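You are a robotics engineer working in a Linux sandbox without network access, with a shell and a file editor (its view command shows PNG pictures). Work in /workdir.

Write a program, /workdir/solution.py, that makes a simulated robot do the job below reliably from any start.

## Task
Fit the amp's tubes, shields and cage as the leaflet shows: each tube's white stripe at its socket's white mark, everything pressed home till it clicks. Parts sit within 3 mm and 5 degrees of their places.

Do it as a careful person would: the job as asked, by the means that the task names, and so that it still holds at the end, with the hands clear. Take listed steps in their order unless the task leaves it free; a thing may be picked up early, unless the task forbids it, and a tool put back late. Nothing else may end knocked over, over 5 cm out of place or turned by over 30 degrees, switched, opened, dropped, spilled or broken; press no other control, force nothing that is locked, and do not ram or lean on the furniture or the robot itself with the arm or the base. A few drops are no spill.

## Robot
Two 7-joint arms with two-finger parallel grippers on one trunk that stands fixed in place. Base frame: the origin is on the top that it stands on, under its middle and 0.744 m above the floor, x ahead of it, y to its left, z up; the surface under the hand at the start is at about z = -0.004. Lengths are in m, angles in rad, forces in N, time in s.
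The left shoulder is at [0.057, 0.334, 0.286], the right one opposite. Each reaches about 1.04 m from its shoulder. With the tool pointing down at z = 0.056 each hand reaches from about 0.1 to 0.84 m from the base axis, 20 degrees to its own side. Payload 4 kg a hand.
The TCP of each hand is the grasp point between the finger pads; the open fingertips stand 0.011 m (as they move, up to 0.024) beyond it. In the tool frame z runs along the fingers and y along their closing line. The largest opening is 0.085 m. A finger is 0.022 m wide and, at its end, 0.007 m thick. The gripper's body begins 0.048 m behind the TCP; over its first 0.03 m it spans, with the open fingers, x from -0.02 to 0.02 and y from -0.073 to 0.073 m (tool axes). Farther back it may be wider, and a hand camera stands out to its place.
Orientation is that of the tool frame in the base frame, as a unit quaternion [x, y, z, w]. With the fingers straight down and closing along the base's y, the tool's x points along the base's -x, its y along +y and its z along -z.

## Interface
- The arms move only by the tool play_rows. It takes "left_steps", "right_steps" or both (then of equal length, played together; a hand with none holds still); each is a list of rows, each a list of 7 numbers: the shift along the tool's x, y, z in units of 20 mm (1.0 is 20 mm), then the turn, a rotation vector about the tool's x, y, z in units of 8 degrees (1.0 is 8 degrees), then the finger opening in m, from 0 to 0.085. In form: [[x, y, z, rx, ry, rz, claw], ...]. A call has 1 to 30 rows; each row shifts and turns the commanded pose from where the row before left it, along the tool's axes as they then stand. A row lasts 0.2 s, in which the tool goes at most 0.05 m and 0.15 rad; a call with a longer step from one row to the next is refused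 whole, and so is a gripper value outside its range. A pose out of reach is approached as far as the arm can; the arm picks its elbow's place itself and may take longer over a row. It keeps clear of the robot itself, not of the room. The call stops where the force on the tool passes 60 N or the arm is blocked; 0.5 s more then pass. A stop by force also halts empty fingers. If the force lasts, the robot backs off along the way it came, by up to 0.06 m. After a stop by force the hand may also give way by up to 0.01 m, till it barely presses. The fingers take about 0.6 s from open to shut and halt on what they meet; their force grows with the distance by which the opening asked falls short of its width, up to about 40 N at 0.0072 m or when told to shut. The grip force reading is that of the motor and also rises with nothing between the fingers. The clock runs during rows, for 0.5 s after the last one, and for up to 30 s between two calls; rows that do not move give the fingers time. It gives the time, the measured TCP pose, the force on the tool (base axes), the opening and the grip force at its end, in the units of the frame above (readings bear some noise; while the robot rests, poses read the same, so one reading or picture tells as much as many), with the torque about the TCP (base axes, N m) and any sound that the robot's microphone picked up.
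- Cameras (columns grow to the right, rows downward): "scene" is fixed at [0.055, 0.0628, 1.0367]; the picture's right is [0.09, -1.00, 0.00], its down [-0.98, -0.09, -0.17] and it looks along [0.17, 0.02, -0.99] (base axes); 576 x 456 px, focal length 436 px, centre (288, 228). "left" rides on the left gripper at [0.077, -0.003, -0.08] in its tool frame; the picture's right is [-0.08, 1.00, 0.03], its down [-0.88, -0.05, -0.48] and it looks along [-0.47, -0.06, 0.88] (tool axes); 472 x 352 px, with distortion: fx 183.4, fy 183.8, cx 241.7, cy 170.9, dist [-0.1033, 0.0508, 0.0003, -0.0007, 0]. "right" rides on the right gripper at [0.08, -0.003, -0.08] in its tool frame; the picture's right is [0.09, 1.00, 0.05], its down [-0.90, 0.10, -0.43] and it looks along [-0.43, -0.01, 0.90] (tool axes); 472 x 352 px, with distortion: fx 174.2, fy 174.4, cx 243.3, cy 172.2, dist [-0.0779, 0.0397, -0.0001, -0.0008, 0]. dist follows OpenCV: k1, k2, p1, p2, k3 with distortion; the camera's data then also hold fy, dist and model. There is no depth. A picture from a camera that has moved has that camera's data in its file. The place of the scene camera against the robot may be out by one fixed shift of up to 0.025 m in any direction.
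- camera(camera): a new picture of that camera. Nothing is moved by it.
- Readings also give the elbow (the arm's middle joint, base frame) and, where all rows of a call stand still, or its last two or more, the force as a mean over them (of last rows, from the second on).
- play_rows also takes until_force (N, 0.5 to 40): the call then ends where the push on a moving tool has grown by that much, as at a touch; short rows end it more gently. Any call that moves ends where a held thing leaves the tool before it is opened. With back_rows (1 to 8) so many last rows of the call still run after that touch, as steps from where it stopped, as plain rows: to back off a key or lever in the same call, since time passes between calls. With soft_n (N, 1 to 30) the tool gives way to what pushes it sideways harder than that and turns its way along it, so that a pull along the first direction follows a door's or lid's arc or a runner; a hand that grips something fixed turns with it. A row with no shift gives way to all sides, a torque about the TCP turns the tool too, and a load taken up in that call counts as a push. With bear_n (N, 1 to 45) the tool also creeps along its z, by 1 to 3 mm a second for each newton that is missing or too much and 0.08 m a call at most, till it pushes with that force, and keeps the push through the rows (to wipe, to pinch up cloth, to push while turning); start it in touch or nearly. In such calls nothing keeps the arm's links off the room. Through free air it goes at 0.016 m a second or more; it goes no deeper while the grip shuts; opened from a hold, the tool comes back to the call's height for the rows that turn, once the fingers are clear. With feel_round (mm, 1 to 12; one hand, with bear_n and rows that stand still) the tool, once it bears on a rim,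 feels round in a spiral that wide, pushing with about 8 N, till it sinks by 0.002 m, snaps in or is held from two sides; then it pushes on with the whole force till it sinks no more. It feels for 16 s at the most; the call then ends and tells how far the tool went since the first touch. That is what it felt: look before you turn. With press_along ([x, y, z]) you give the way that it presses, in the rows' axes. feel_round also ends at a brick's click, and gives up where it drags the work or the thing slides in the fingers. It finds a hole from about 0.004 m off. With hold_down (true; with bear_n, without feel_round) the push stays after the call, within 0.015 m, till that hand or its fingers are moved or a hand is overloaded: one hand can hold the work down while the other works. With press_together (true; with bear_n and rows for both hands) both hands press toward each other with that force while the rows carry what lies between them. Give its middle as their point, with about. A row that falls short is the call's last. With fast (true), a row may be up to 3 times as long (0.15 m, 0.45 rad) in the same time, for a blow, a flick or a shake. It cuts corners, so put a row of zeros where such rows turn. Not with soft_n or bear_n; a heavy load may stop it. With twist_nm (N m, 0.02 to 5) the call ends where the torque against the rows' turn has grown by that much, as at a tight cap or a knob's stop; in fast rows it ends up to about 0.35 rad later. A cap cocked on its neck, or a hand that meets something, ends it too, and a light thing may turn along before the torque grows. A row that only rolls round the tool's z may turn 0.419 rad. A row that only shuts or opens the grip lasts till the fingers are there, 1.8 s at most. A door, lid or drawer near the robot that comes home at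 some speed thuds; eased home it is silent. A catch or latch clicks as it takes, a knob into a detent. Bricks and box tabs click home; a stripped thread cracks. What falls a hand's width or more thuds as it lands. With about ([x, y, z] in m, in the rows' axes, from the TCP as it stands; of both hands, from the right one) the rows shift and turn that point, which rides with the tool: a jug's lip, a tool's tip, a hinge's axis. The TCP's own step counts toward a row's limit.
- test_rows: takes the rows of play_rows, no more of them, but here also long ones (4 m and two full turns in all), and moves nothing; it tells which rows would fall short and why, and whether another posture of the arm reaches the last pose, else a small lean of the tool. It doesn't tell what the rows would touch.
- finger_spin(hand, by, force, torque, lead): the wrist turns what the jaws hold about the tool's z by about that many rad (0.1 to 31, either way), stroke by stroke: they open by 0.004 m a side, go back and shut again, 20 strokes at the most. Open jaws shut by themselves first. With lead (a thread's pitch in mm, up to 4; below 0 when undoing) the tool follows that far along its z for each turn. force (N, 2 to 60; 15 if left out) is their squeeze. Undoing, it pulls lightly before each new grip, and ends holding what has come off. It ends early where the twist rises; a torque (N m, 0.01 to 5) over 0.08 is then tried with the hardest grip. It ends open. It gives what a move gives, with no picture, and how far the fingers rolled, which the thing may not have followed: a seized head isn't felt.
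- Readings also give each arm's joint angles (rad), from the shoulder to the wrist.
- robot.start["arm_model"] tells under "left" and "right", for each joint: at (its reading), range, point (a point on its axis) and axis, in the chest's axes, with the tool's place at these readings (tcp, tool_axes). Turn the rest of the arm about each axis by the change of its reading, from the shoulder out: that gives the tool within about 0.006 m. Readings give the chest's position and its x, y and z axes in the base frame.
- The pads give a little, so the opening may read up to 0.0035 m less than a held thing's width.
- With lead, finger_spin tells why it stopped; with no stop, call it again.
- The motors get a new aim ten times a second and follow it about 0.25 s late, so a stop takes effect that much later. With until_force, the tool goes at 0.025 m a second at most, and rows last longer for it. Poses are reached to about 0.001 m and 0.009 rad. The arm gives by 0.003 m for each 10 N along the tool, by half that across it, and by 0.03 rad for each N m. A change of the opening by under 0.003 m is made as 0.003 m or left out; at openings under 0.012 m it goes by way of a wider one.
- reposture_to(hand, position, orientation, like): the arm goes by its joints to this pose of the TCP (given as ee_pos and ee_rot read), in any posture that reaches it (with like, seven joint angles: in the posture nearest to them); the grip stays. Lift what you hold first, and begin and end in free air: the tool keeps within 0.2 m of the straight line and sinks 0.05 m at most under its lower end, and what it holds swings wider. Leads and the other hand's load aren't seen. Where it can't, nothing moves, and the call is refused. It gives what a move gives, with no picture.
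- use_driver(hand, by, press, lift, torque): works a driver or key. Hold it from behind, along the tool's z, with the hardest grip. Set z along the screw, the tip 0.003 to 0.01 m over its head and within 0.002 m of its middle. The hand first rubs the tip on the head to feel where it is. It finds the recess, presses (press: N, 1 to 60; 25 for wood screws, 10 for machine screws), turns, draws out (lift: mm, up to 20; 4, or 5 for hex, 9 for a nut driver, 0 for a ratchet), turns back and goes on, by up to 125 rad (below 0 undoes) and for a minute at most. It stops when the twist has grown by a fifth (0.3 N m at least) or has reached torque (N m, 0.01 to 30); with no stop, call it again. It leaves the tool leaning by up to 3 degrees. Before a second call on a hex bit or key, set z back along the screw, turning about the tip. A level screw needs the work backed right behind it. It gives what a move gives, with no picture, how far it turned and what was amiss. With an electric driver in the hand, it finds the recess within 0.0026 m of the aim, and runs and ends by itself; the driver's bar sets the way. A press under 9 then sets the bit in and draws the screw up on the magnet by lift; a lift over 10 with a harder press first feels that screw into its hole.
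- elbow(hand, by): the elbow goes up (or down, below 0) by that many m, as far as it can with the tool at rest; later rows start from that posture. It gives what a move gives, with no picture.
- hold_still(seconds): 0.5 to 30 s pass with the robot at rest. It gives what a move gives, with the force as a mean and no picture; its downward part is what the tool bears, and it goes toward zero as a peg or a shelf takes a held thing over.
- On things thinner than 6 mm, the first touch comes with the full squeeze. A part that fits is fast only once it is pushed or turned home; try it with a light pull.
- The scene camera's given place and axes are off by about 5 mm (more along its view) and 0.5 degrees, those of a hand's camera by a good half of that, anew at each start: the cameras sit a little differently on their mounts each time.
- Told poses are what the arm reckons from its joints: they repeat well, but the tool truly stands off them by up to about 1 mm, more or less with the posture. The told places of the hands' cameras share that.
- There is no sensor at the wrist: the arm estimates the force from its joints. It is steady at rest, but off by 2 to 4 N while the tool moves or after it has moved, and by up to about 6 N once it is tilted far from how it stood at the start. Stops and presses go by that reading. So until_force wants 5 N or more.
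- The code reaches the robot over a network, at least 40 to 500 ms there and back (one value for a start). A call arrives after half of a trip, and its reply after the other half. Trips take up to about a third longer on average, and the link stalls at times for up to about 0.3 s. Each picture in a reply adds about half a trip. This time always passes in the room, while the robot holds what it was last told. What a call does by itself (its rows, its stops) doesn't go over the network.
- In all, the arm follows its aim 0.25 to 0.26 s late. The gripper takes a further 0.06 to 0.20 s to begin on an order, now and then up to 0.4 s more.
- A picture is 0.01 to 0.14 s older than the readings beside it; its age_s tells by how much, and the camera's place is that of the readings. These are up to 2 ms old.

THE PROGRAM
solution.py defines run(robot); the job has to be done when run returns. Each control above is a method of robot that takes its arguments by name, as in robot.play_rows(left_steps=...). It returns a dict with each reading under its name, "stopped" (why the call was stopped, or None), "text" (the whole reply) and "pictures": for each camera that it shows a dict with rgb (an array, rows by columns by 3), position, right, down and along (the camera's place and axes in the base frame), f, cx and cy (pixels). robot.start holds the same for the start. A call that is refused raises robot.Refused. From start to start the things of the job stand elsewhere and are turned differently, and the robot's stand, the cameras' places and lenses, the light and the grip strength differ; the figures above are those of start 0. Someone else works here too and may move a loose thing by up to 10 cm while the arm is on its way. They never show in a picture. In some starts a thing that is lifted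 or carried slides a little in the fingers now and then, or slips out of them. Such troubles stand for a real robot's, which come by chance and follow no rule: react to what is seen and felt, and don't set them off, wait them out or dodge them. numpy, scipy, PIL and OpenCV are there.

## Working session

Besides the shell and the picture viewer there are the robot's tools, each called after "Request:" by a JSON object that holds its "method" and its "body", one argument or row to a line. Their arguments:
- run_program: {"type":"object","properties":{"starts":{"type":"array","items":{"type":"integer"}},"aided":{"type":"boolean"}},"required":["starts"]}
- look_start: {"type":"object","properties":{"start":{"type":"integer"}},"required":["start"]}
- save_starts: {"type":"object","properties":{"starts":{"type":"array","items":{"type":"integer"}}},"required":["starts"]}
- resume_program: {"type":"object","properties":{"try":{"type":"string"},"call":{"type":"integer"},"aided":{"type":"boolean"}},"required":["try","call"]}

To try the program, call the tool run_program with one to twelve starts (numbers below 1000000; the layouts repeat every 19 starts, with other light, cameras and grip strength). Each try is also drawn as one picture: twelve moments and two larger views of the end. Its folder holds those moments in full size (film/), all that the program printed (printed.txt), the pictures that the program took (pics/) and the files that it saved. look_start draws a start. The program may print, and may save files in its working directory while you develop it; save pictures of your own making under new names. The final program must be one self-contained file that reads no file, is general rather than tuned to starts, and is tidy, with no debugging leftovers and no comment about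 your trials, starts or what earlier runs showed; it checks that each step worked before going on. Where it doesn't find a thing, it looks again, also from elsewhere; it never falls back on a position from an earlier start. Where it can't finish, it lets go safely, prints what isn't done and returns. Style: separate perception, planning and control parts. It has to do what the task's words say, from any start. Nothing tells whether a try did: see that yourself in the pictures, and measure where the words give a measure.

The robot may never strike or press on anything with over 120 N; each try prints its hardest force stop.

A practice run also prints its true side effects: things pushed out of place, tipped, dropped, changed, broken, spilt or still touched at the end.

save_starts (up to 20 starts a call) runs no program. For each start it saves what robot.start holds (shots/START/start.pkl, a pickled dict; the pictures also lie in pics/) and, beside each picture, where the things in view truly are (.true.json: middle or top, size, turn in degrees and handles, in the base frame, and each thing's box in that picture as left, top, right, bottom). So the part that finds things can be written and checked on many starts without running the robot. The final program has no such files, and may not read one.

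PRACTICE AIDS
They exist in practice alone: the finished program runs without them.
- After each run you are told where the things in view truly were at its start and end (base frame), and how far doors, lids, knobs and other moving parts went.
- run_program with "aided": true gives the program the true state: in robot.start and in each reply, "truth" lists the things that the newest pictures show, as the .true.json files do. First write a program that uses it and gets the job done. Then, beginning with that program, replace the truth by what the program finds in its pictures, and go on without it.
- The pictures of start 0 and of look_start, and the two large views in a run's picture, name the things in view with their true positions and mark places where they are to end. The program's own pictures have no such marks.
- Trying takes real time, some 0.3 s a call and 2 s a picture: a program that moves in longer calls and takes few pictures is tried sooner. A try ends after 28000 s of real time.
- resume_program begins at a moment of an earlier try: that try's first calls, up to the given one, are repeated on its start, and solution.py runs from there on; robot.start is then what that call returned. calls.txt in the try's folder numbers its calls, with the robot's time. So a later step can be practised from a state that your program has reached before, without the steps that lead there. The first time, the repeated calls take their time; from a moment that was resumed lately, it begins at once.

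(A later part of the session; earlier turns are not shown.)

View /workdir/v/a.png

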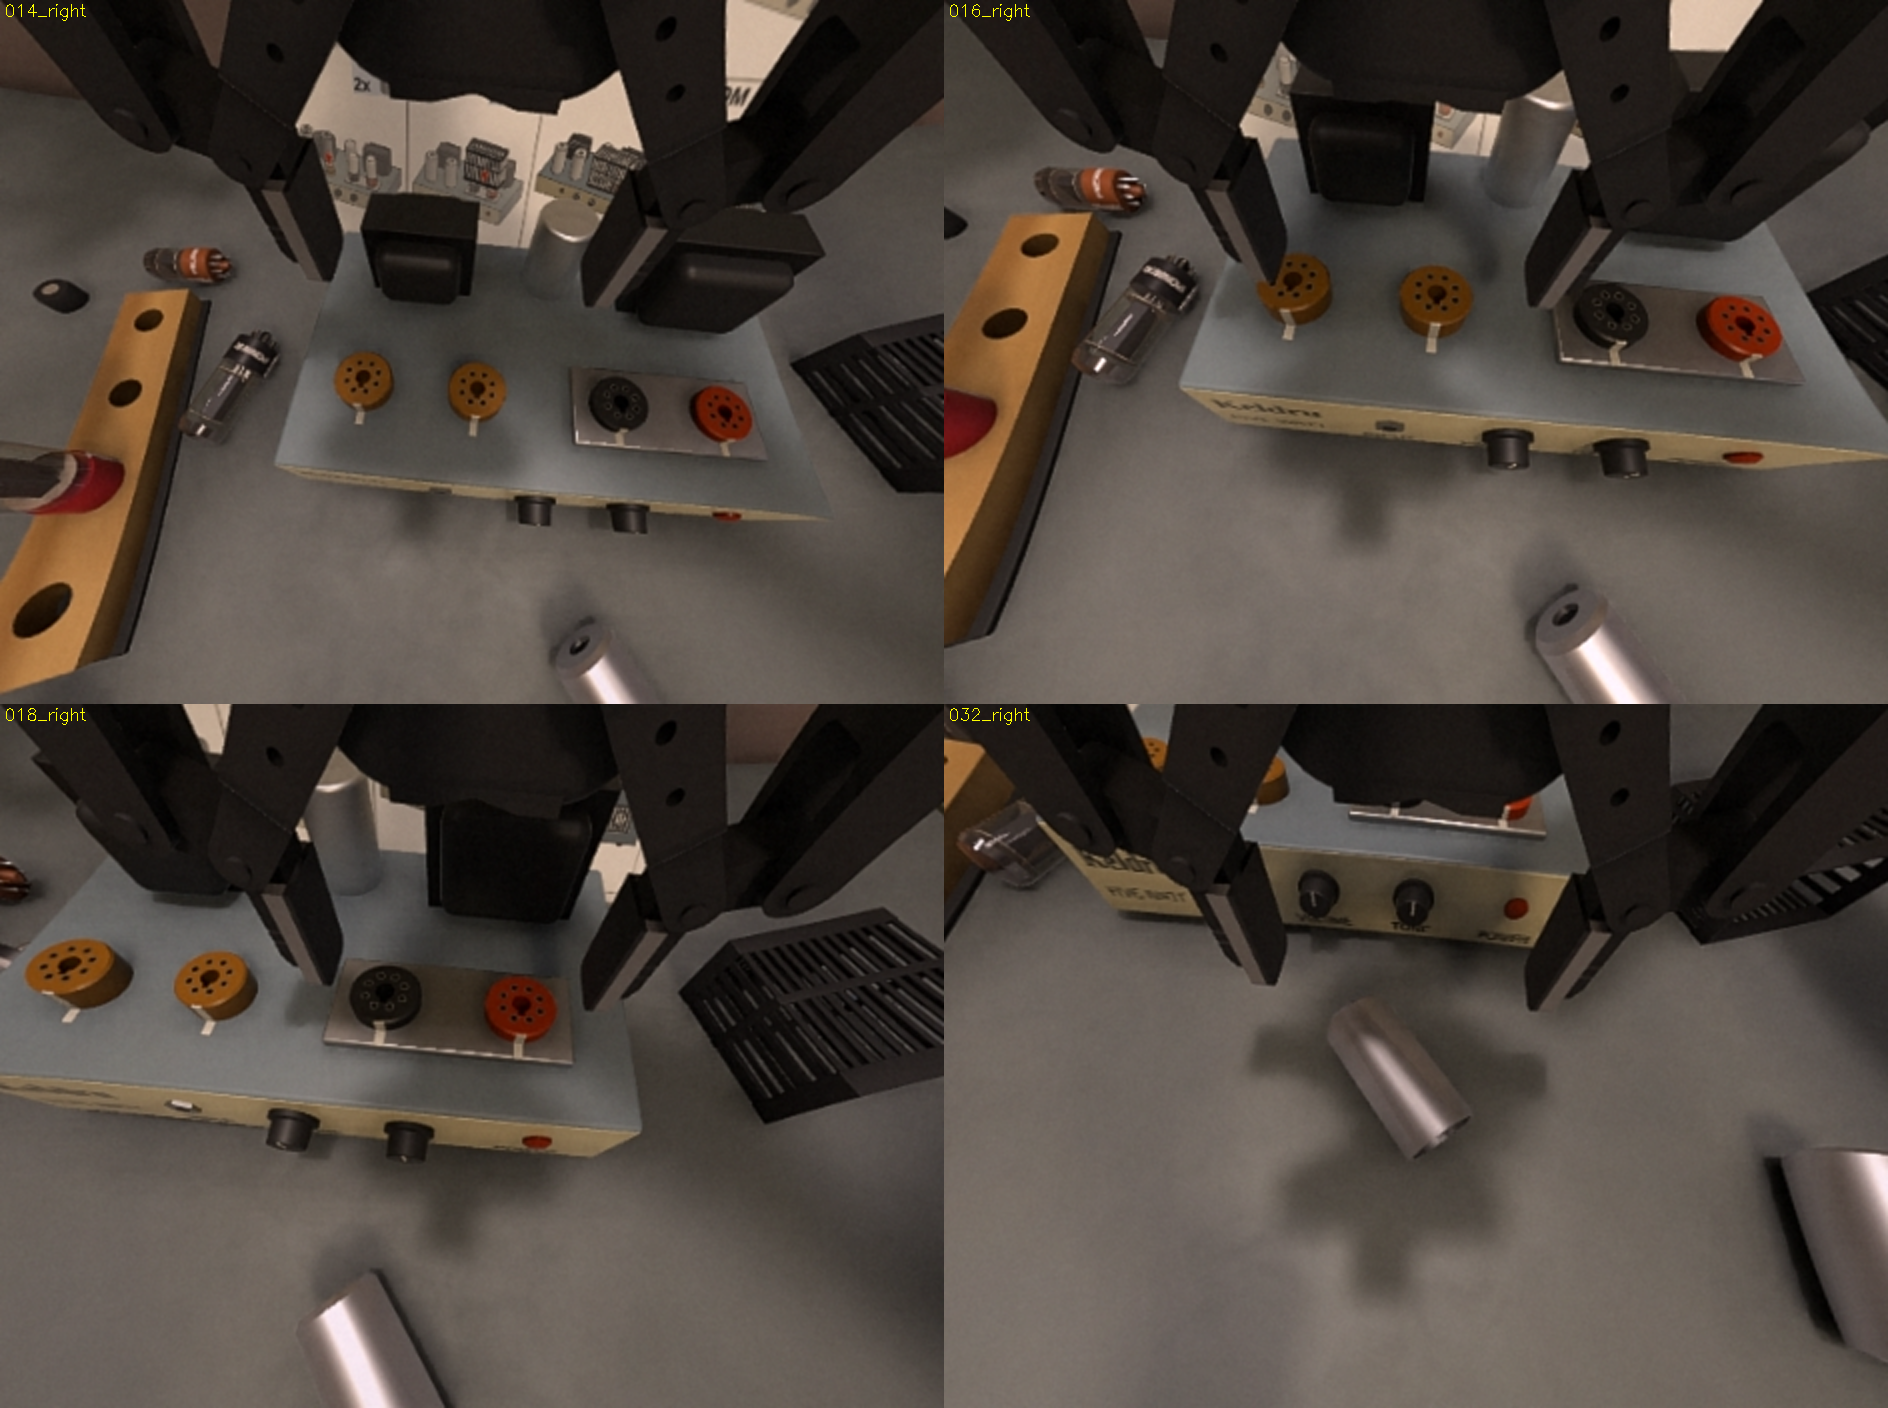

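View /workdir/v/b.png

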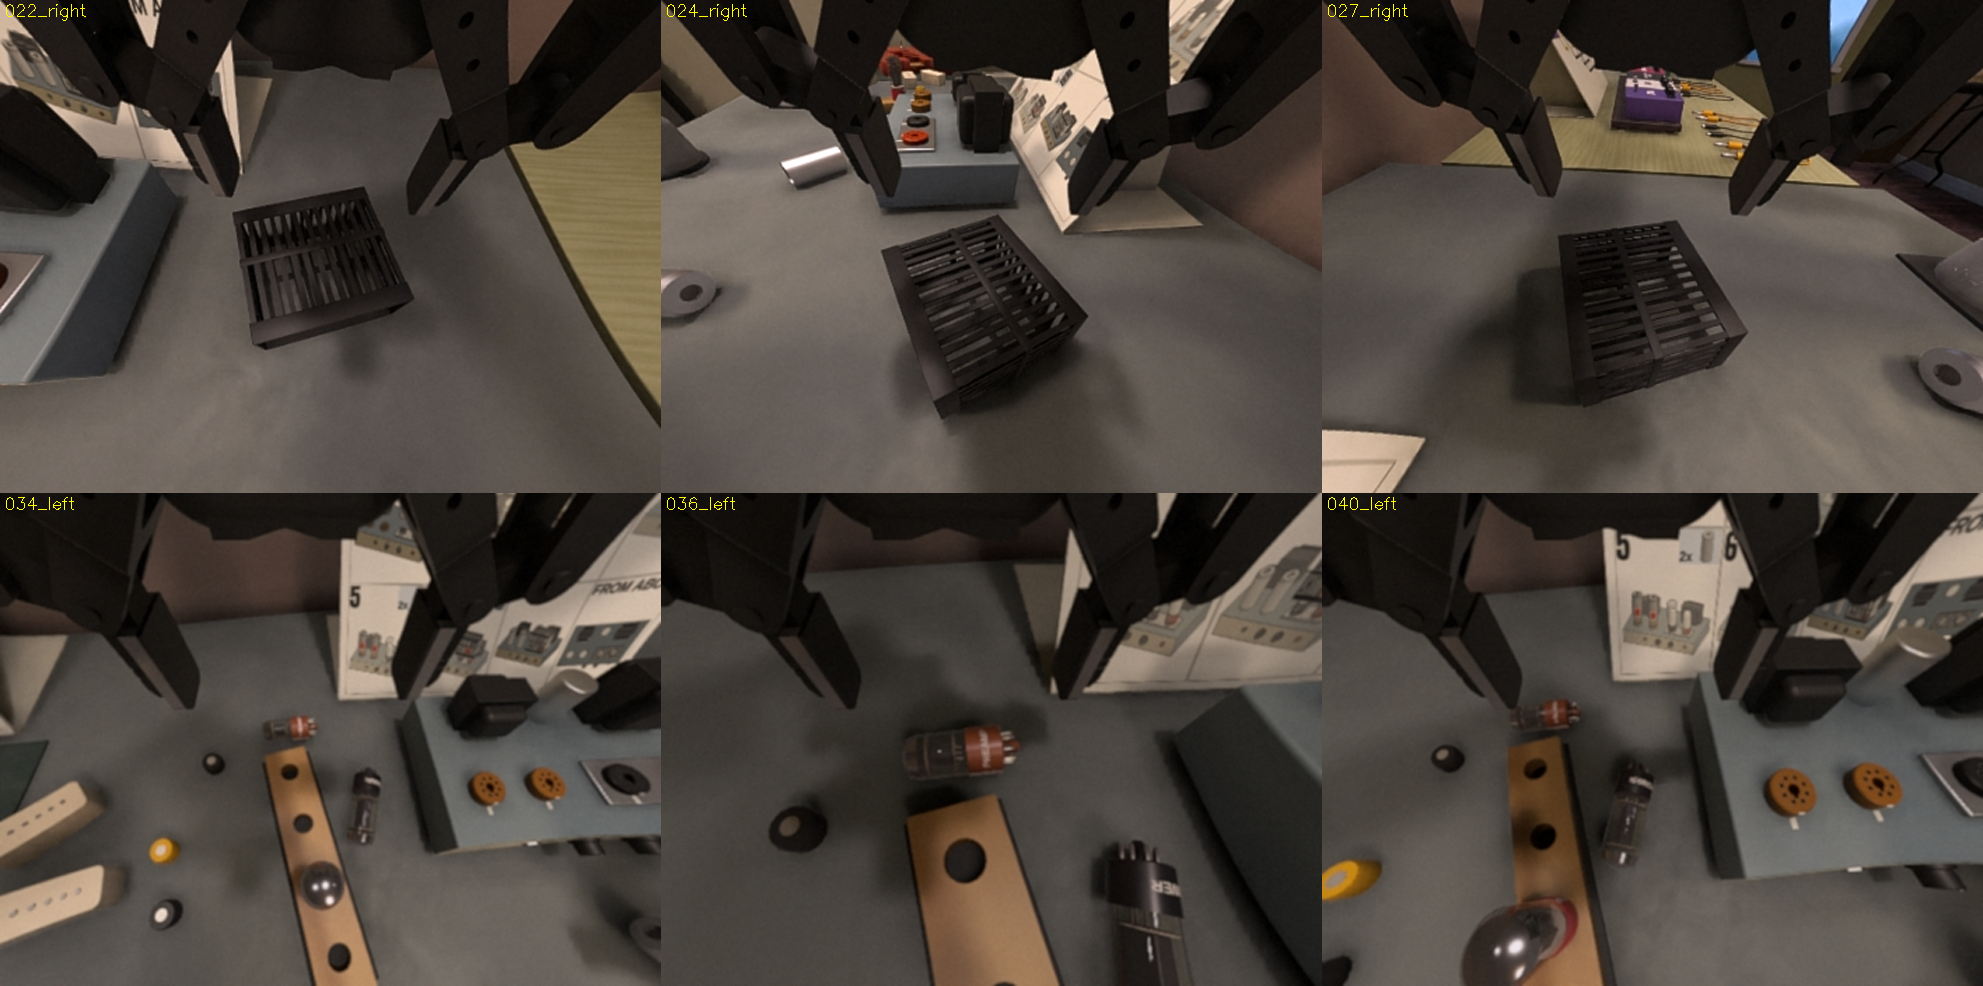

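```bash
cd /workdir; mkdir -p src; cat > src/a_head.py <<'E'
"""Fits a tube amp's tubes, shields and cage with two arms.

A part that lies on the bench is lifted by one hand and passed to the other, which takes it by
its top. The free hand's camera then measures how it is held, and the part is lowered onto its
seat and pressed home.

Sections: geometry, the kit, perception, planning, control, the job.
"""
from dataclasses import dataclass, field, replace

import cv2
import numpy as np
from scipy import ndimage
from scipy.optimize import least_squares
from scipy.spatial.transform import Rotation

# ======================================================================================
# Geometry
# ======================================================================================

EX, EY, EZ = np.eye(3)
DOWN = np.diag([-1.0, 1.0, -1.0])
HANDS = ("left", "right")


def other(hand):
    return "right" if hand == "left" else "left"


def unit(v):
    v = np.asarray(v, float)
    return v / (np.linalg.norm(v, axis=-1, keepdims=True) + 1e-12)


def turn(rotvec):
    return Rotation.from_rotvec(rotvec).as_matrix()


def rotvec(matrix):
    return Rotation.from_matrix(matrix).as_rotvec()


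def wrap(angle):
    return (angle + np.pi) % (2 * np.pi) - np.pi


def angle_between(a, b):
    return float(np.arccos(np.clip(unit(a) @ unit(b), -1, 1)))


def heading(angle):
    angle = np.asarray(angle, float)
    return np.stack([np.cos(angle), np.sin(angle), np.zeros_like(angle)], -1)


def pose(position=(0, 0, 0), axes=np.eye(3)):
    matrix = np.eye(4)
    matrix[:3, :3], matrix[:3, 3] = axes, position
    return matrix


def spin(angle):
    return pose(axes=turn(EZ * angle))


def inverse(matrix):
    return pose(-matrix[:3, :3].T @ matrix[:3, 3], matrix[:3, :3].T)


def carry(matrix, points):
    return np.asarray(points, float) @ matrix[:3, :3].T + matrix[:3, 3]


def axes_from(z, x_hint):
    """Axes with the given z, and x as near to the hint as can be."""
    z = unit(z)
    y = np.cross(z, x_hint)
    if np.linalg.norm(y) < 1e-6:
        y = np.cross(z, np.roll(x_hint, 1))
    y = unit(y)
    return np.column_stack([np.cross(y, z), y, z])


def grid(*ticks):
    return np.stack(np.meshgrid(*ticks, indexing="ij"), -1).reshape(-1, len(ticks))
E
cat > src/c_view.py <<'E'
# ======================================================================================
# Perception: pictures
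# ======================================================================================

class View:
    """A picture with its camera. `mount` corrects the told place of the camera."""

    def __init__(self, data, camera, tool=None, width=0.0, mount=None):
        self.camera, self.tool, self.width = camera, tool, width
        self.rgb = np.asarray(data["rgb"])[..., :3].astype(np.uint8)
        axes = np.column_stack([data["right"], data["down"], data["along"]])
        self.told = pose(data["position"], Rotation.from_matrix(axes).as_matrix())
        self.mount = np.zeros(6) if mount is None else mount
        self.focal = np.array([data["f"], data.get("fy", data["f"])], float)
        self.centre = np.array([data["cx"], data["cy"]], float)
        self.dist = np.array(data.get("dist", np.zeros(5)), float)

    def frame(self, mount=None):
        mount = self.mount if mount is None else mount
        return self.told @ pose(mount[:3], turn(mount[3:]))

    @property
    def eye(self):
        return self.frame()[:3, 3]

    def project(self, points, mount=None):
        """Pixels of points; those behind the camera land far outside the picture."""
        local = carry(inverse(self.frame(mount)), points)
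        depth = np.maximum(local[..., 2], 1e-4)
        x, y = (np.clip(local[..., i] / depth, -4, 4) for i in (0, 1))
        k1, k2, p1, p2, k3 = self.dist
        r2 = np.minimum(x * x + y * y, 5.0)
        gain = 1 + r2 * (k1 + r2 * (k2 + r2 * k3))
        bent = np.stack([x * gain + 2 * p1 * x * y + p2 * (r2 + 2 * x * x),
                         y * gain + 2 * p2 * x * y + p1 * (r2 + 2 * y * y)], -1)
        return np.where(local[..., 2:] > 0.01, bent * self.focal + self.centre, -1e3)

    def rays(self, pixels):
        matrix = np.array([[self.focal[0], 0, self.centre[0]],
                           [0, self.focal[1], self.centre[1]], [0, 0, 1]])
        flat = cv2.undistortPointsIter(np.asarray(pixels, float).reshape(-1, 1, 2), matrix, self.dist,
                                       None, None, (cv2.TERM_CRITERIA_COUNT, 30, 0))[:, 0]
        return unit(np.column_stack([flat, np.ones(len(flat))])) @ self.frame()[:3, :3].T


def sample(image, pixels):
    """Bilinear samples of an image; zero outside it."""
    shape = pixels.shape[:-1]
    flat = pixels.reshape(-1, 2).astype(np.float32)
    count = len(flat)
    flat = np.vstack([flat, np.zeros((-count % 512 or 512, 2), np.float32)]).reshape(-1, 512, 2)
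    values = cv2.remap(image, flat, None, cv2.INTER_LINEAR)
    return values.reshape((-1,) + image.shape[2:])[:count].reshape(shape + image.shape[2:])
E
cat > dev/util.py <<'E'
import sys, json, glob, pickle, os
for f in sorted(glob.glob('/workdir/src/*.py')):
    exec(compile(open(f).read(),f,'exec'),globals())
np.set_printoptions(precision=4,suppress=True,linewidth=170)
def load(p):
    d=json.load(open(p[:-4]+'.json')); d['rgb']=cv2.imread(p)[:,:,::-1]
    return View(d,p.split('_')[-1][:-4])
def tri(obs):
    A=np.zeros((3,3));b=np.zeros(3)
    for v,px in obs:
        r=v.rays([px])[0]; M=np.eye(3)-np.outer(r,r); A+=M; b+=M@v.eye
    return np.linalg.solve(A,b)
def save(n,im): cv2.imwrite(f'/workdir/v/{n}.png',np.clip(im,0,255).astype(np.uint8)[...,::-1] if im.ndim==3 else np.clip(im,0,255).astype(np.uint8))
def tile(ims,cols):
    ims=[np.dstack([i]*3) if i.ndim==2 else i for i in ims]
    h=max(i.shape[0] for i in ims); w=max(i.shape[1] for i in ims)
    ims=[np.pad(i,((0,h-i.shape[0]),(0,w-i.shape[1]),(0,0))) for i in ims]
    while len(ims)%cols: ims.append(np.zeros_like(ims[0]))
    return np.vstack([np.hstack(ims[i:i+cols]) for i in range(0,len(ims),cols)])
E
cat > dev/m1.py <<'E'
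from util import *
P='/workdir/runs/003_start0/pics/'
a,b,c=[load(P+n+'_right.png') for n in ('014','016','018')]
def u(x,y): return (471-((x%944)-.5)/2,351-((y%704)-.5)/2)
s=.284/.3
for n,o in dict(s1=[(363,375),(1294,279),(69,965)],s2=[(477,386),(1436,292),(212,979)],s3=[(620,401),(1615,309),(385,991)],s4=[(724,412),(1745,324),(521,1004)],fl=[(276,464),(1180,386)],plfr=[(766,459),(1802,380),(574,1060)],plfl=[(575,443),(1560,360),(324,1042)]).items():
    p=tri([(v,u(*q)) for v,q in zip((a,b,c),o)]); print(n,p,(p-[.394,.014,-.004])/s)
E
cd dev; python3 m1.py
```

```text
s1 [0.3667 0.1131 0.0638] [-0.0289  0.1047  0.0717]
s2 [0.3681 0.054  0.0623] [-0.0274  0.0423  0.0701]
s3 [ 0.368  -0.0216  0.0641] [-0.0275 -0.0376  0.072 ]
s4 [ 0.3677 -0.0782  0.0644] [-0.0278 -0.0974  0.0723]
fl [0.3196 0.149  0.054 ] [-0.0785  0.1426  0.0613]
plfr [ 0.3475 -0.1016  0.0568] [-0.0491 -0.1222  0.0643]
plfl [0.3457 0.0009 0.0559] [-0.0511 -0.0139  0.0633]
```

```bash
cd /workdir; cat > src/m_arm.py <<'E'
# ======================================================================================
# Planning: the arms
# ======================================================================================

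def split_zyz(matrices):
    """Both ways to write each rotation as turns about z, y and z."""
    m = matrices
    first = np.stack([np.arctan2(m[:, 1, 2], m[:, 0, 2]), np.arccos(np.clip(m[:, 2, 2], -1, 1)),
                      np.arctan2(m[:, 2, 1], -m[:, 2, 0])], -1)
    return first, wrap(first * [1, -1, 1] + [np.pi, 0, np.pi])


class Arm:
    """Kinematics of one arm in the base frame. Postures are rows of seven joint angles."""

    def __init__(self, model, chest):
        self.at = np.array(model["at"])
        self.low, self.high = np.array(model["range"]).T
        self.points = carry(chest, model["point"])
        self.axes = unit(np.array(model["axis"]) @ chest[:3, :3].T)
        tool_axes = Rotation.from_matrix(np.array(model["tool_axes"]).T).as_matrix()
        self.tool = chest @ pose(model["tcp"], tool_axes)
        self.skew = np.array([np.cross(np.eye(3), axis) for axis in self.axes])
        points, axes, tool = (x[0] for x in self.forward(np.zeros(7)))
        self.signs = np.sign(axes[np.arange(7), [2, 1, 2, 1, 2, 1, 2]])
        self.shoulder = np.append(points[0, :2], points[1, 2])
        self.upper, self.fore = points[3, 2] - points[1, 2], points[5, 2] - points[3, 2]
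        self.hand = tool[2, 3] - points[5, 2]
        self.upright = tool[:3, :3]

    def forward(self, postures):
        """Joint points, joint axes and tool poses."""
        change = np.atleast_2d(postures) - self.at
        count = len(change)
        sines, versines = np.sin(change)[..., None, None], 1 - np.cos(change)[..., None, None]
        rotation, shift = np.tile(np.eye(3), (count, 1, 1)), np.zeros((count, 3))
        points, axes = np.empty((2, count, 7, 3))
        for i, skew in enumerate(self.skew):
            points[:, i] = rotation @ self.points[i] + shift
            axes[:, i] = rotation @ self.axes[i]
            rotation = rotation @ (np.eye(3) + sines[:, i] * skew + versines[:, i] * (skew @ skew))
            shift = points[:, i] - rotation @ self.points[i]
        tools = np.tile(np.eye(4), (count, 1, 1))
        tools[:, :3, :3] = rotation @ self.tool[:3, :3]
        tools[:, :3, 3] = rotation @ self.tool[:3, 3] + shift
        return points, axes, tools

    def slack(self, postures):
        """Distance to the nearest joint limit."""
        return np.minimum(postures - self.low, self.high - postures).min(-1)

    def settle(self, postures, targets, rounds=4):
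        """Least change of the postures that puts the tool at the targets, and whether it does."""
        postures = np.array(np.atleast_2d(postures), float)
        for _ in range(rounds):
            points, axes, tools = self.forward(postures)
            error = np.hstack([targets[..., :3, 3] - tools[:, :3, 3],
                               0.3 * rotvec(targets[..., :3, :3] @ tools[:, :3, :3].transpose(0, 2, 1))])
            jacobian = np.concatenate([np.cross(axes, tools[:, None, :3, 3] - points), 0.3 * axes], -1)
            normal = jacobian.transpose(0, 2, 1) @ jacobian + 1e-5 * np.eye(6)
            postures += np.clip((jacobian @ np.linalg.solve(normal, error[..., None]))[..., 0], -0.4, 0.4)
        return postures, np.linalg.norm(error, axis=1) < 0.002

    def postures(self, target, slack=0.08):
        """Postures that reach a tool pose, with the elbow at places all round its circle."""
        line = target[:3, 3] - self.hand * target[:3, 2] - self.shoulder
        span = np.linalg.norm(line)
        bend = np.arccos(np.clip((span ** 2 - self.upper ** 2 - self.fore ** 2)
                                 / (2 * self.upper * self.fore), -1, 1))
        if not 0.45 < bend < self.high[3] - slack + 0.03:
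            return np.empty((0, 7))
        along = (self.upper ** 2 - self.fore ** 2 + span ** 2) / (2 * span)
        outward = heading(np.radians(np.arange(-126, 127, 14))) @ axes_from(line, EZ).T
        upper = unit(along * unit(line) + np.sqrt(self.upper ** 2 - along ** 2) * outward)
        hinge = unit(np.cross(upper, line))
        shoulder = np.stack([np.cross(hinge, upper), hinge, upper], -1)
        wrist = (shoulder @ turn(EY * bend)).transpose(0, 2, 1) @ target[:3, :3] @ self.upright.T
        elbow = np.full((len(upper), 1), bend)
        found = np.vstack([np.hstack([a, elbow, b]) for a in split_zyz(shoulder) for b in split_zyz(wrist)])
        found *= self.signs
        found = found[self.slack(found) > slack - 0.05]
        if not len(found):
            return found
        found, reached = self.settle(found, target, 3)
        return found[reached & (self.slack(found) > slack)]
E
cat > dev/t_arm.py <<'E'
from util import *
import time
for s in range(0,39,3):
    d=pickle.load(open(f'/workdir/shots/{s}/start.pkl','rb'))
    ch=pose(d['chest position'],np.array(d['chest axes']).T)
    for h in HANDS:
        a=Arm(d['arm_model'][h],ch)
        T=pose(d[h+'_ee_pos'],Rotation.from_quat(d[h+'_ee_rot']).as_matrix())
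        t=time.time();q=a.postures(T);t=time.time()-t
        if s<7 or h=='left': print(s,h,a.signs,a.shoulder,round(a.upper,4),round(a.fore,4),round(a.hand,4),rotvec(a.upright),len(q),round(t,4),np.abs(q-a.at).max(1).min().round(3),rotvec(a.tool[:3,:3].T@T[:3,:3]))
d=pickle.load(open(f'/workdir/shots/0/start.pkl','rb'))
a=Arm(d['arm_model']['right'],pose(d['chest position']))
print(a.forward([[-0.616, 1.817, -2.347, 2.094, 1.388, 2.047, 3.063],[0.229, 1.36, -1.71, 2.121, 1.309, 1.58, 0.775]])[2][:,:3,3])
print(a.forward(np.zeros(7))[:2])
E
cd dev; python3 t_arm.py
```

```text
0 left [-1.  1.  1.  1.  1.  1.  1.] [0.06   0.3301 0.2857] 0.4208 0.3143 0.3095 [-0.0002 -0.     -3.1415] 46 0.0022 0.099 [-0.0001  0.0007  0.0008]
0 right [ 1.  1. -1.  1. -1.  1. -1.] [ 0.06   -0.3299  0.2857] 0.4208 0.3143 0.3095 [ 0.0001  0.0002 -3.1415] 34 0.0017 0.327 [ 0.0008 -0.0004 -0.0011]
3 left [-1.  1.  1.  1.  1.  1.  1.] [0.0599 0.3297 0.2857] 0.4208 0.3144 0.3095 [-0.0002  0.0001 -3.1413] 43 0.0016 0.088 [-0.0002  0.0003  0.0003]
3 right [ 1.  1. -1.  1. -1.  1. -1.] [ 0.0599 -0.3303  0.2857] 0.4207 0.3143 0.3095 [-0.0001  0.0002 -3.1415] 45 0.0016 0.054 [-0.0006 -0.0011 -0.0008]
6 left [-1.  1.  1.  1.  1.  1.  1.] [0.0598 0.33   0.2857] 0.4208 0.3144 0.3095 [-0.0001  0.     -3.1412] 44 0.002 0.081 [-0.0008 -0.0007 -0.0005]
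6 right [ 1.  1. -1.  1. -1.  1. -1.] [ 0.06   -0.33    0.2857] 0.4208 0.3144 0.3095 [ 0.0002  0.0002 -3.1415] 36 0.0016 0.103 [0.0007 0.0001 0.0006]
9 left [-1.  1.  1.  1.  1.  1.  1.] [0.0599 0.3297 0.286 ] 0.4208 0.3144 0.3095 [-0.0002 -0.0001 -3.1416] 46 0.0019 0.105 [ 0.0009 -0.0007 -0.0002]
12 left [-1.  1.  1.  1.  1.  1.  1.] [0.06   0.33   0.2859] 0.4208 0.3143 0.3095 [-0.0001 -0.0001 -3.1413] 46 0.0018 0.026 [-0.0003  0.0004 -0.0006]
15 left [-1.  1.  1.  1.  1.  1.  1.] [0.0601 0.3299 0.2858] 0.4208 0.3144 0.3095 [-0.0001  0.0001 -3.1415] 43 0.0018 0.018 [ 0.0006 -0.0002  0.0009]
18 left [-1.  1.  1.  1.  1.  1.  1.] [0.0601 0.33   0.2856] 0.4208 0.3144 0.3095 [-0.      0.     -3.1414] 39 0.0017 0.2 [-0.001   0.0011  0.0001]
21 left [-1.  1.  1.  1.  1.  1.  1.] [0.0601 0.3299 0.2858] 0.4208 0.3143 0.3095 [ 0.0002  0.     -3.1415] 48 0.002 0.122 [ 0.0006  0.001  -0.0009]
24 left [-1.  1.  1.  1.  1.  1.  1.] [0.06   0.3301 0.2859] 0.4208 0.3143 0.3095 [ 0.0002  0.0001 -3.1414] 44 0.0019 0.058 [0.001  0.0009 0.0006]
27 left [-1.  1.  1.  1.  1.  1.  1.] [0.0602 0.3299 0.2858] 0.4208 0.3143 0.3095 [-0.     -0.      3.1412] 39 0.0018 0.048 [-0.0001  0.001  -0.0002]
30 left [-1.  1.  1.  1.  1.  1.  1.] [0.0599 0.3302 0.2856] 0.4207 0.3144 0.3095 [-0.0001  0.0001 -3.1412] 46 0.0018 0.065 [-0.0006 -0.0009  0.0007]
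33 left [-1.  1.  1.  1.  1.  1.  1.] [0.0598 0.3301 0.2857] 0.4208 0.3144 0.3095 [ 0.0002  0.0001 -3.1412] 34 0.0016 0.496 [-0.0004  0.0004 -0.0002]
36 left [-1.  1.  1.  1.  1.  1.  1.] [0.0601 0.33   0.2858] 0.4208 0.3143 0.3095 [-0.     -0.0001  3.1414] 43 0.0017 0.052 [-0.0002  0.0001 -0.0008]
[[ 0.4198 -0.2692  0.1208]
 [ 0.2351 -0.033   0.0785]]
(array([[[ 0.06  , -0.3299,  0.1574],
        [ 0.06  , -0.3353,  0.2857],
        [ 0.06  , -0.3416,  0.4961],
        [ 0.06  , -0.3353,  0.7065],
        [ 0.06  , -0.3289,  0.9148],
        [ 0.06  , -0.3288,  1.0208],
        [ 0.0601, -0.3286,  1.1882]]]), array([[[ 0.    ,  0.    ,  1.    ],
        [-0.    ,  1.    ,  0.    ],
        [-0.0001, -0.    , -1.    ],
        [-0.    ,  1.    ,  0.    ],
        [-0.    ,  0.0001, -1.    ],
        [-0.    ,  1.    ,  0.0001],
        [ 0.0001,  0.0001, -1.    ]]]))
```

```bash
cd /workdir; cat > src/n_world.py <<'E'
# ======================================================================================
# Planning: room to move
# ======================================================================================

@dataclass
class Solid:
    """A box, or a cylinder along its z, given by its middle's pose and its half sizes."""
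    frame: np.ndarray
    half: np.ndarray
    is_round: bool = False

    def distance(self, points):
        local = (points - self.frame[:3, 3]) @ self.frame[:3, :3]
        if self.is_round:
            over = np.stack([np.hypot(local[..., 0], local[..., 1]) - self.half[0],
                             np.abs(local[..., 2]) - self.half[2]], -1)
        else:
            over = np.abs(local) - self.half
        return np.sqrt((np.maximum(over, 0) ** 2).sum(-1)) + np.minimum(over.max(-1), 0)


def block(frame, low, high, is_round=False):
    low, high = np.asarray(low, float), np.asarray(high, float)
    return Solid(frame @ pose((low + high) / 2), (high - low) / 2, is_round)


def fingertip(width):
    """How far the fingertips stand beyond the TCP at an opening."""
    return np.sqrt(0.0575 ** 2 - (width / 2 - 0.0057) ** 2) - 0.033


def hand_balls(width, camera):
    """Balls (x, y, z, radius) in the tool frame that fill out a hand with its camera."""
    tip, half = fingertip(width), width / 2
    swing = 0.695 - np.arcsin((half - 0.0057) / 0.0575)
    crank = np.array([0.0306 + 0.0317 * np.cos(swing - 0.12), -0.0835 + 0.0317 * np.sin(swing - 0.12)])
    side = [(x, half + 0.0037, tip - back, 0.0042) for x in (-0.0075, 0, 0.0075) for back in (0.0035, 0.011)]
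    side += [(x, half + 0.005, tip - 0.02, 0.0055) for x in (-0.006, 0.006)]
    side += [(x, half + 0.008, tip - 0.031, 0.008) for x in (-0.005, 0.005)]
    side += [(0, half + 0.017, tip - 0.043, 0.011)]
    for y, z in np.linspace([half + 0.0075, tip - 0.0445], [0.0132, -0.0775], 4)[:3]:
        side += [(x, y, z, 0.0075) for x in (-0.013, 0.013)]
    for y, z in np.linspace([half + 0.0255, tip - 0.051], crank, 3):
        side += [(x, y, z, 0.01) for x in (-0.006, 0.006)]
    side += [(x, 0.021, -0.086, 0.023) for x in (-0.009, 0.009)]
    side += [(0.052, 0.028, -0.158, 0.024)]
    side = np.array(side)
    middle = [(0, 0, -0.115, 0.043), (0, 0, -0.155, 0.046), (0.052, 0, -0.158, 0.024),
              (*(camera + [0.006, 0, -0.012]), 0.028)]
    return np.vstack([side, side * [1, -1, 1, 1], middle])


def place_balls(frames, balls):
    """The balls as they stand at each of the poses."""
    frames = frames.reshape(-1, 4, 4)
    centres = balls[:, :3] @ frames[:, :3, :3].transpose(0, 2, 1) + frames[:, None, :3, 3]
    return np.concatenate([centres, np.broadcast_to(balls[:, 3:], centres.shape[:2] + (1,))], -1)


def link_balls(points):
    """Balls along the upper arm, the forearm and the wrist, from the joints' points."""
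    balls = []
    for start, end, shares, radius in ((1, 3, np.linspace(0, 1, 8), 0.062),
                                       (3, 5, np.linspace(0.17, 1, 6), 0.054),
                                       (5, 6, (0.33, 0.66), 0.046)):
        for share in shares:
            centre = points[:, start] + share * (points[:, end] - points[:, start])
            balls.append(np.column_stack([centre, np.full(len(centre), radius)]))
    return np.stack(balls, 1)


def gap_to_solids(balls, solids, horizon=0.06):
    """For each set of balls its least distance to the solids, up to the horizon."""
    gaps = np.full(len(balls), horizon)
    low, high = balls[..., :3].min(0), balls[..., :3].max(0)
    spread = np.linalg.norm(high - low, axis=1) / 2 + balls[0, :, 3]
    for solid in solids:
        near = solid.distance((low + high) / 2) - spread < horizon
        if near.any():
            gaps = np.minimum(gaps, (solid.distance(balls[:, near, :3]) - balls[:, near, 3]).min(1))
    return gaps


def gap_to_balls(balls, others):
    """For each set of balls its least distance to other balls."""
    squares = ((balls[..., :3] ** 2).sum(-1)[..., None] + (others[..., :3] ** 2).sum(-1)[..., None, :]
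               - 2 * balls[..., :3] @ np.swapaxes(others[..., :3], -1, -2))
    return (np.sqrt(np.maximum(squares, 0)) - balls[..., 3:] - others[..., None, :, 3]).min((1, 2))
E
cat > dev/exp_base.py <<'E'
import time
np.set_printoptions(precision=4,suppress=True,linewidth=170)
class X:
    def __init__(s,robot):
        s.r=robot; s.st=dict(robot.start); d=s.st
        if 'arm_model' not in d:
            import pickle; d0=pickle.load(open('/workdir/shots/0/start.pkl','rb')); d['arm_model']=d0['arm_model']; print('no arm model')
        if 'left_ee_pos' not in d: d.update(robot.hold_still(seconds=0.5))
        ch=pose(d['chest position'],np.array(d['chest axes']).T)
        s.arm={h:Arm(d['arm_model'][h],ch) for h in HANDS}; s.w={h:(0.085 if d[h+'_finger_force']<5 else 0) for h in HANDS}
    def T(s,h): return pose(s.st[h+'_ee_pos'],Rotation.from_quat(s.st[h+'_ee_rot']).as_matrix())
    def q(s,h): return np.array(s.st[h+'_joint angles'])
    def rep(s,h,r,tag,T=None):
        s.st.update(r); e=''
        if T is not None: D=inverse(T)@s.T(h); e=f'err {np.round(D[:3,3]*1e3,1)} {np.degrees(rotvec(D[:3,:3])).round(2)}'
        extra=[l for l in r['text'].split('\n') if not l.startswith(('left_','right_','chest','t:','left joints','right joints'))]
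        print(tag,h[0],r['t'],r[h+'_ee_pos'],e,'F',r[h+'_ft_force'],'M',r[h+'_wrist_torque'],'w',r[h+'_width'],r[h+'_finger_force'],r['stopped'],extra,{k:v for k,v in r.items() if not k.startswith(('left','right','chest')) and k not in('t','text','stopped','pictures','truth')} or '')
    def rows(s,h,T,step=0.04,ang=0.13,w=None):
        T0=s.T(h); rv=rotvec(T0[:3,:3].T@T[:3,:3]); dp=T[:3,3]-T0[:3,3]
        n=int(max(1,np.ceil(np.linalg.norm(dp)/step),np.ceil(np.linalg.norm(rv)/ang)))
        rows=[];Rc=T0[:3,:3]
        for i in range(n):
            rows.append([float(x) for x in list(Rc.T@dp/n/0.02)+list(np.degrees(rv/n)/8)+[s.w[h]]]); Rc=Rc@turn(rv/n)
        return rows
    def line(s,h,T,step=0.04,**kw):
        rows=s.rows(h,T,step)
        for i in range(0,len(rows),30):
            r=s.r.play_rows(**{h+'_steps':rows[i:i+30]},**kw)
            if r['stopped']: break
        s.rep(h,r,'line',T); return r
    def still(s,h,n,**kw):
        r=s.r.play_rows(**{h+'_steps':[[0]*6+[s.w[h]]]*n},**kw); s.rep(h,r,'still'); return r
    def grip(s,h,w):
        s.w[h]=w; r=s.r.play_rows(**{h+'_steps':[[0]*6+[w]]*2}); s.rep(h,r,'grip'); return r
    def go(s,h,T,q=None):
        if q is None:
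            Q=s.arm[h].postures(T); el=s.arm[h].forward(Q)[0][:,3]
            q=Q[np.argmin(np.abs(Q-s.q(h)).sum(1)*.3-el[:,2]*5)]
        try: r=s.r.reposture_to(hand=h,position=T[:3,3].tolist(),orientation=Rotation.from_matrix(T[:3,:3]).as_quat().tolist(),like=q.tolist())
        except s.r.Refused as e: print('REFUSED',e); return
        s.rep(h,r,'go',T); print('   dq',s.q(h)-q)
    def snap(s,c): return s.r.camera(camera=c)
    def truth(s,name,c='scene'):
        r=s.snap(c); t=[t for t in r['truth'] if name in t['name']]; print('TRUTH',[(x['centre'],x['yaw'],x['tilt'],x['foot_top_z']) for x in t]); return t
E
cat > dev/mk.sh <<'E'
#!/bin/bash
cd /workdir; for f in src/*.py "$@"; do cat $f; echo; echo; done > solution.py; python3 -m py_compile solution.py
E
chmod +x dev/mk.sh
cat > dev/e1.py <<'E'
def run(robot):
    x=X(robot)
    x.go('left',pose([0.305,0.272,0.15],DOWN))
    x.line('left',pose([0.305,0.272,0.09],DOWN))
    x.line('left',pose([0.305,0.272,0.09],DOWN))
    x.still('left',2);x.still('left',2)
    x.grip('left',0.0)
    x.line('left',pose([0.305,0.272,0.2],DOWN))
    x.truth('rect')
    x.go('right',pose([0.3,-0.15,0.25],DOWN))
    x.go('left',pose([0.25,0.1,0.22],DOWN))
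    R=axes_from([0,1,-0.5],[0,0,1])
    x.go('right',pose([0.25,0.05,0.13],R))
    for k in range(6):
        T=pose([0.25,0.1,0.22],DOWN)@spin(-k*np.pi/3*0.8)
        x.go('left',T)
        x.truth('rect','right'); x.snap('left')
    x.snap('scene')
    x.go('right',pose([0.25,-0.05,0.2],R)); x.snap('right')
    x.go('right',pose([0.35,-0.35,0.3],DOWN))
E
dev/mk.sh dev/exp_base.py dev/e1.py
```

```text
(no output)
```

Request:
{"method": "run_program", "body": {
  "starts": [0],
  "aided": true
}}

```text
start 0: the program crashed; ended at 16 s after 10 calls; force stops 0; side effects: amp rectifier is still touched; picture: runs/005_start0/film.png
truly, at the start (base frame, m): preamp tube middle [0.184, 0.22, 0.01], turned -36.0 degrees; preamp tube middle [0.474, 0.296, 0.01], turned 171.0 degrees; power tube middle [0.377, 0.22, 0.011], turned -109.0 degrees; rectifier tube middle [0.305, 0.272, 0.052], turned 63.0 degrees; tube shield middle [0.223, -0.033, 0.014], turned 39.0 degrees; tube shield middle [0.166, -0.234, 0.014], turned -9.0 degrees; tube cage middle [0.417, -0.272, 0.021], turned 110.0 degrees; black tone knob middle [0.437, 0.385, 0.004], turned -61.0 degrees; amp chassis middle [0.394, 0.014, 0.057], turned -90.0 degrees; tube holder middle [0.332, 0.278, 0.007], turned -78.0 degrees; gold volume knob middle [0.343, 0.424, 0.004], turned -95.0 degrees; leaflet middle [0.619, 0.025, 0.126], turned -90.0 degrees; black tone knob middle [0.288, 0.412, 0.004], turned -110.0 degrees; soapbar pickup middle [0.376, 0.541, 0.011], turned 41.0 degrees; soapbar pickup middle [0.307, 0.501, 0.011], turned 13.0 degrees
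truly, at the end (base frame, m): preamp tube middle [0.184, 0.22, 0.01], turned -36.0 degrees; preamp tube middle [0.474, 0.296, 0.01], turned 171.0 degrees; power tube middle [0.377, 0.22, 0.011], turned -109.0 degrees; rectifier tube middle [0.249, 0.1, 0.182], turned 63.0 degrees; tube shield middle [0.223, -0.033, 0.014], turned 39.0 degrees; tube shield middle [0.166, -0.234, 0.014], turned -9.0 degrees; tube cage middle [0.417, -0.272, 0.021], turned 110.0 degrees; amp chassis middle [0.394, 0.014, 0.057], turned -90.0 degrees; tube holder middle [0.332, 0.278, 0.007], turned -78.0 degrees; black tone knob middle [0.288, 0.412, 0.004], turned -110.0 degrees; gold volume knob middle [0.194, 0.417, 0.004], turned -122.0 degrees; leaflet middle [0.619, 0.025, 0.126], turned -90.0 degrees; gold volume knob middle [0.343, 0.424, 0.004], turned -95.0 degrees; black tone knob middle [0.437, 0.385, 0.004], turned -61.0 degrees
go l 3.1 [0.3047, 0.2724, 0.1505] err [ 0.3  0.4 -0.5] [0.11 0.   0.  ] F [0.6, -0.1, 0.3] M [-0.16, 0.2, 0.12] w 0.0853 0.1 None [] 
   dq [-0.0117  0.0099 -0.0175  0.0016  0.0113  0.0079 -0.0128]
line l 4.2 [0.3048, 0.2712, 0.0897] err [ 0.2 -0.8  0.3] [0.11 0.11 0.11] F [-0.2, -0.3, 0.0] M [-0.02, 0.02, 0.12] w 0.0853 0.0 None [] 
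line l 5.2 [0.3056, 0.2728, 0.0899] err [-0.6  0.8  0.1] [0.11 0.   0.  ] F [-0.4, -0.4, -0.5] M [-0.07, 0.07, 0.09] w 0.0853 0.0 None [] 
still l 6.3 [0.3055, 0.2727, 0.0899]  F [-0.4, -0.3, -0.5] M [-0.08, 0.07, 0.09] w 0.0853 0.0 None [] 
still l 7.4 [0.3055, 0.2727, 0.0899]  F [-0.4, -0.3, -0.5] M [-0.09, 0.06, 0.1] w 0.0853 0.0 None [] 
grip l 9.1 [0.3054, 0.2726, 0.0898]  F [-0.9, -0.8, -1.1] M [-0.02, -0.18, 0.07] w 0.0288 39.9 None [] 
line l 10.4 [0.3039, 0.2718, 0.1998] err [ 1.1 -0.2  0.2] [ 0.11 -0.23  0.  ] F [0.4, 0.3, -1.2] M [-0.12, 0.04, 0.09] w 0.0288 39.8 None [] 
TRUTH [([0.303, 0.271, 0.162], 63.0, 1, [0.116, 0.208])]
go r 13.0 [0.2993, -0.1502, 0.2493] err [ 0.7 -0.2  0.7] [ 0.11  0.11 -0.11] F [-1.3, 1.3, -1.0] M [-0.12, -0.07, -0.04] w 0.0853 0.1 None [] 
   dq [-0.0976  0.0043 -0.1051 -0.0016  0.0072  0.0006 -0.0092]
go l 16.0 [0.25, 0.1002, 0.2205] err [ 0.   0.2 -0.5] [ 0.11 -0.23  0.  ] F [0.9, -0.1, -1.1] M [-0.03, 0.23, 0.09] w 0.0288 40.2 None [] 
   dq [-0.0044 -0.0117  0.0031  0.0026 -0.0087 -0.0081  0.0126]
Traceback (most recent call last):
  File "solution.py", line 378, in run
    x.go('right',pose([0.25,0.05,0.13],R))
    ~~~~^^^^^^^^^^^^^^^^^^^^^^^^^^^^^^^^^^
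  File "solution.py", line 357, in go
    q=Q[np.argmin(np.abs(Q-s.q(h)).sum(1)*.3-el[:,2]*5)]
        ~~~~~~~~~^^^^^^^^^^^^^^^^^^^^^^^^^^^^^^^^^^^^^^
ValueError: attempt to get argmin of an empty sequence
```

```bash
cd /workdir; cat > dev/e1.py <<'E'
def run(robot):
    x=X(robot)
    x.go('left',pose([0.305,0.272,0.15],DOWN))
    x.line('left',pose([0.305,0.272,0.09],DOWN))
    x.grip('left',0.0)
    x.line('left',pose([0.305,0.272,0.2],DOWN))
    x.go('left',pose([0.36,0.2,0.27],DOWN))
    R=axes_from([0,1,-0.1],[0,0,1])
    x.go('right',pose([0.36,0.05,0.25],R))
    x.line('right',pose([0.36,0.18,0.18],R))
    for k in range(6):
        T=pose([0.36,0.2,0.27],DOWN)@spin(-k*np.pi/3*0.9)
        x.go('left',T)
        x.snap('right'); x.snap('left')
    x.snap('scene')
    x.line('right',pose([0.36,0.05,0.26],R)); x.snap('right')
    x.go('left',pose([0.36,0.2,0.27],DOWN)); x.snap('right')
    x.go('right',pose([0.35,-0.35,0.3],DOWN))
E
dev/mk.sh dev/exp_base.py dev/e1.py
```

```text
(no output)
```

Request:
{"method": "run_program", "body": {
  "starts": [0],
  "aided": true
}}

```text
start 0: the program ran to its end; ended at 52 s after 31 calls; force stops 0; side effects: amp rectifier is still touched; picture: runs/006_start0/film.png
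truly, at the start (base frame, m): preamp tube middle [0.184, 0.22, 0.01], turned -36.0 degrees; preamp tube middle [0.474, 0.296, 0.01], turned 171.0 degrees; power tube middle [0.377, 0.22, 0.011], turned -109.0 degrees; rectifier tube middle [0.305, 0.272, 0.052], turned 63.0 degrees; tube shield middle [0.223, -0.033, 0.014], turned 39.0 degrees; tube shield middle [0.166, -0.234, 0.014], turned -9.0 degrees; tube cage middle [0.417, -0.272, 0.021], turned 110.0 degrees; black tone knob middle [0.437, 0.385, 0.004], turned -61.0 degrees; amp chassis middle [0.394, 0.014, 0.057], turned -90.0 degrees; tube holder middle [0.332, 0.278, 0.007], turned -78.0 degrees; gold volume knob middle [0.343, 0.424, 0.004], turned -95.0 degrees; leaflet middle [0.619, 0.025, 0.126], turned -90.0 degrees; black tone knob middle [0.288, 0.412, 0.004], turned -110.0 degrees; soapbar pickup middle [0.376, 0.541, 0.011], turned 41.0 degrees; soapbar pickup middle [0.307, 0.501, 0.011], turned 13.0 degrees
truly, at the end (base frame, m): preamp tube middle [0.184, 0.22, 0.01], turned -36.0 degrees; preamp tube middle [0.474, 0.296, 0.01], turned 171.0 degrees; power tube middle [0.377, 0.22, 0.011], turned -109.0 degrees; rectifier tube middle [0.36, 0.2, 0.231], turned 62.0 degrees; tube shield middle [0.223, -0.033, 0.014], turned 39.0 degrees; tube shield middle [0.166, -0.234, 0.014], turned -9.0 degrees; tube cage middle [0.417, -0.272, 0.021], turned 110.0 degrees; tube holder middle [0.332, 0.278, 0.007], turned -78.0 degrees; amp chassis middle [0.394, 0.014, 0.057], turned -90.0 degrees; black tone knob middle [0.437, 0.385, 0.004], turned -61.0 degrees; black tone knob middle [0.288, 0.412, 0.004], turned -110.0 degrees; gold volume knob middle [0.343, 0.424, 0.004], turned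 -95.0 degrees; leaflet middle [0.619, 0.025, 0.126], turned -90.0 degrees; gold volume knob middle [0.194, 0.417, 0.004], turned -122.0 degrees; soapbar pickup middle [0.307, 0.501, 0.011], turned 13.0 degrees; patch plug middle [0.254, -0.618, 0.003], turned -84.0 degrees
[-0.21, 0.2, 0.12] w 0.0288 40.2 None [] 
line l 7.2 [0.3038, 0.2725, 0.2005] err [ 1.2  0.5 -0.5] [0.11 0.11 0.23] F [0.1, 0.0, -1.6] M [-0.1, 0.07, 0.12] w 0.0288 40.2 None [] 
go l 9.1 [0.3606, 0.1996, 0.27] err [-0.6 -0.4  0. ] [0.11 0.11 0.23] F [-0.2, 1.2, -2.0] M [-0.27, 0.06, 0.15] w 0.0288 39.6 None [] 
   dq [ 0.0017  0.0052 -0.0019 -0.0027  0.003   0.0033 -0.0005]
go r 15.5 [0.3601, 0.0497, 0.2502] err [ 0.2  0.1 -0.3] [-0.1   0.21  0.23] F [-1.6, 2.4, -0.3] M [0.41, 0.01, -0.36] w 0.0853 0.1 None [] 
   dq [-0.0285 -0.0104 -0.0408 -0.0015  0.0042 -0.0272  0.0075]
line r 17.1 [0.3597, 0.1801, 0.1785] err [-1.5 -0.3  0.2] [ 0.27 -0.08 -0.3 ] F [0.6, 2.8, -1.5] M [0.54, 0.05, -0.07] w 0.0853 0.0 None [] 
go l 18.0 [0.3603, 0.2, 0.2699] err [-0.3  0.   0.1] [0.11 0.11 0.23] F [-0.3, 1.3, -1.9] M [-0.29, 0.03, 0.13] w 0.0288 39.8 None [] 
   dq [-0.0003  0.0052 -0.0039 -0.0007  0.003   0.0023 -0.0005]
go l 22.2 [0.3597, 0.2004, 0.2701] err [-0.1  0.5 -0.1] [ 0.    0.   -0.26] F [0.6, 0.1, -1.0] M [-0.17, 0.2, 0.24] w 0.0288 40.0 None [] 
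   dq [ 0.0012 -0.0127  0.0149  0.0003 -0.015  -0.0066  0.0142]
go l 26.4 [0.3601, 0.2003, 0.2705] err [-0.3 -0.2 -0.5] [-0.09  0.07  0.18] F [-0.7, 1.5, -1.1] M [-0.27, -0.08, -0.02] w 0.0288 39.7 None [] 
   dq [ 0.0015 -0.0209  0.0265 -0.0004 -0.0251 -0.0107  0.0349]
go l 30.6 [0.3605, 0.2001, 0.2696] err [ 0.4 -0.2  0.4] [-0.36 -0.06 -0.05] F [-1.3, -0.6, -1.1] M [-0.08, -0.21, 0.13] w 0.0288 40.1 None [] 
   dq [ 0.0102 -0.0351  0.0561 -0.0001 -0.0443 -0.0188  0.0564]
go l 34.5 [0.36, 0.1998, 0.2696] err [-0.1  0.2  0.4] [ 0.04 -0.11 -0.11] F [-0.6, -0.4, -1.9] M [-0.12, -0.07, 0.13] w 0.0288 39.8 None [] 
   dq [-0.0217  0.0156 -0.0378 -0.0011  0.0186  0.0044 -0.0235]
go l 38.7 [0.3604, 0.1998, 0.2695] err [-0.2  0.4  0.5] [-0.16  0.    0.08] F [-0.4, 0.1, -1.7] M [-0.16, -0.07, 0.11] w 0.0288 39.6 None [] 
   dq [-0.0321  0.0219 -0.0567  0.0027  0.0308  0.0025 -0.0326]
line r 41.2 [0.3599, 0.0496, 0.2602] err [ 0.2 -0.1 -0.4] [-0.16  0.15  0.18] F [2.0, 3.7, -0.9] M [0.47, 0.17, 0.01] w 0.0853 0.2 None [] 
go l 45.1 [0.3602, 0.2, 0.2698] err [-0.2  0.   0.2] [ 0.23 -0.23  0.  ] F [-1.2, 0.2, -0.1] M [-0.15, -0.16, 0.14] w 0.0288 40.0 None [] 
   dq [-0.003  -0.0371  0.0415  0.0035 -0.0368  0.0252  0.048 ]
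go r 52.3 [0.3501, -0.3501, 0.3004] err [-0.1 -0.1 -0.4] [ 0.   -0.11  0.11] F [-0.3, 2.7, -2.4] M [-0.34, -0.09, -0.11] w 0.0853 0.0 None [] 
   dq [ 0.0538 -0.0433  0.0084  0.001   0.0418  0.0116 -0.0597]
```

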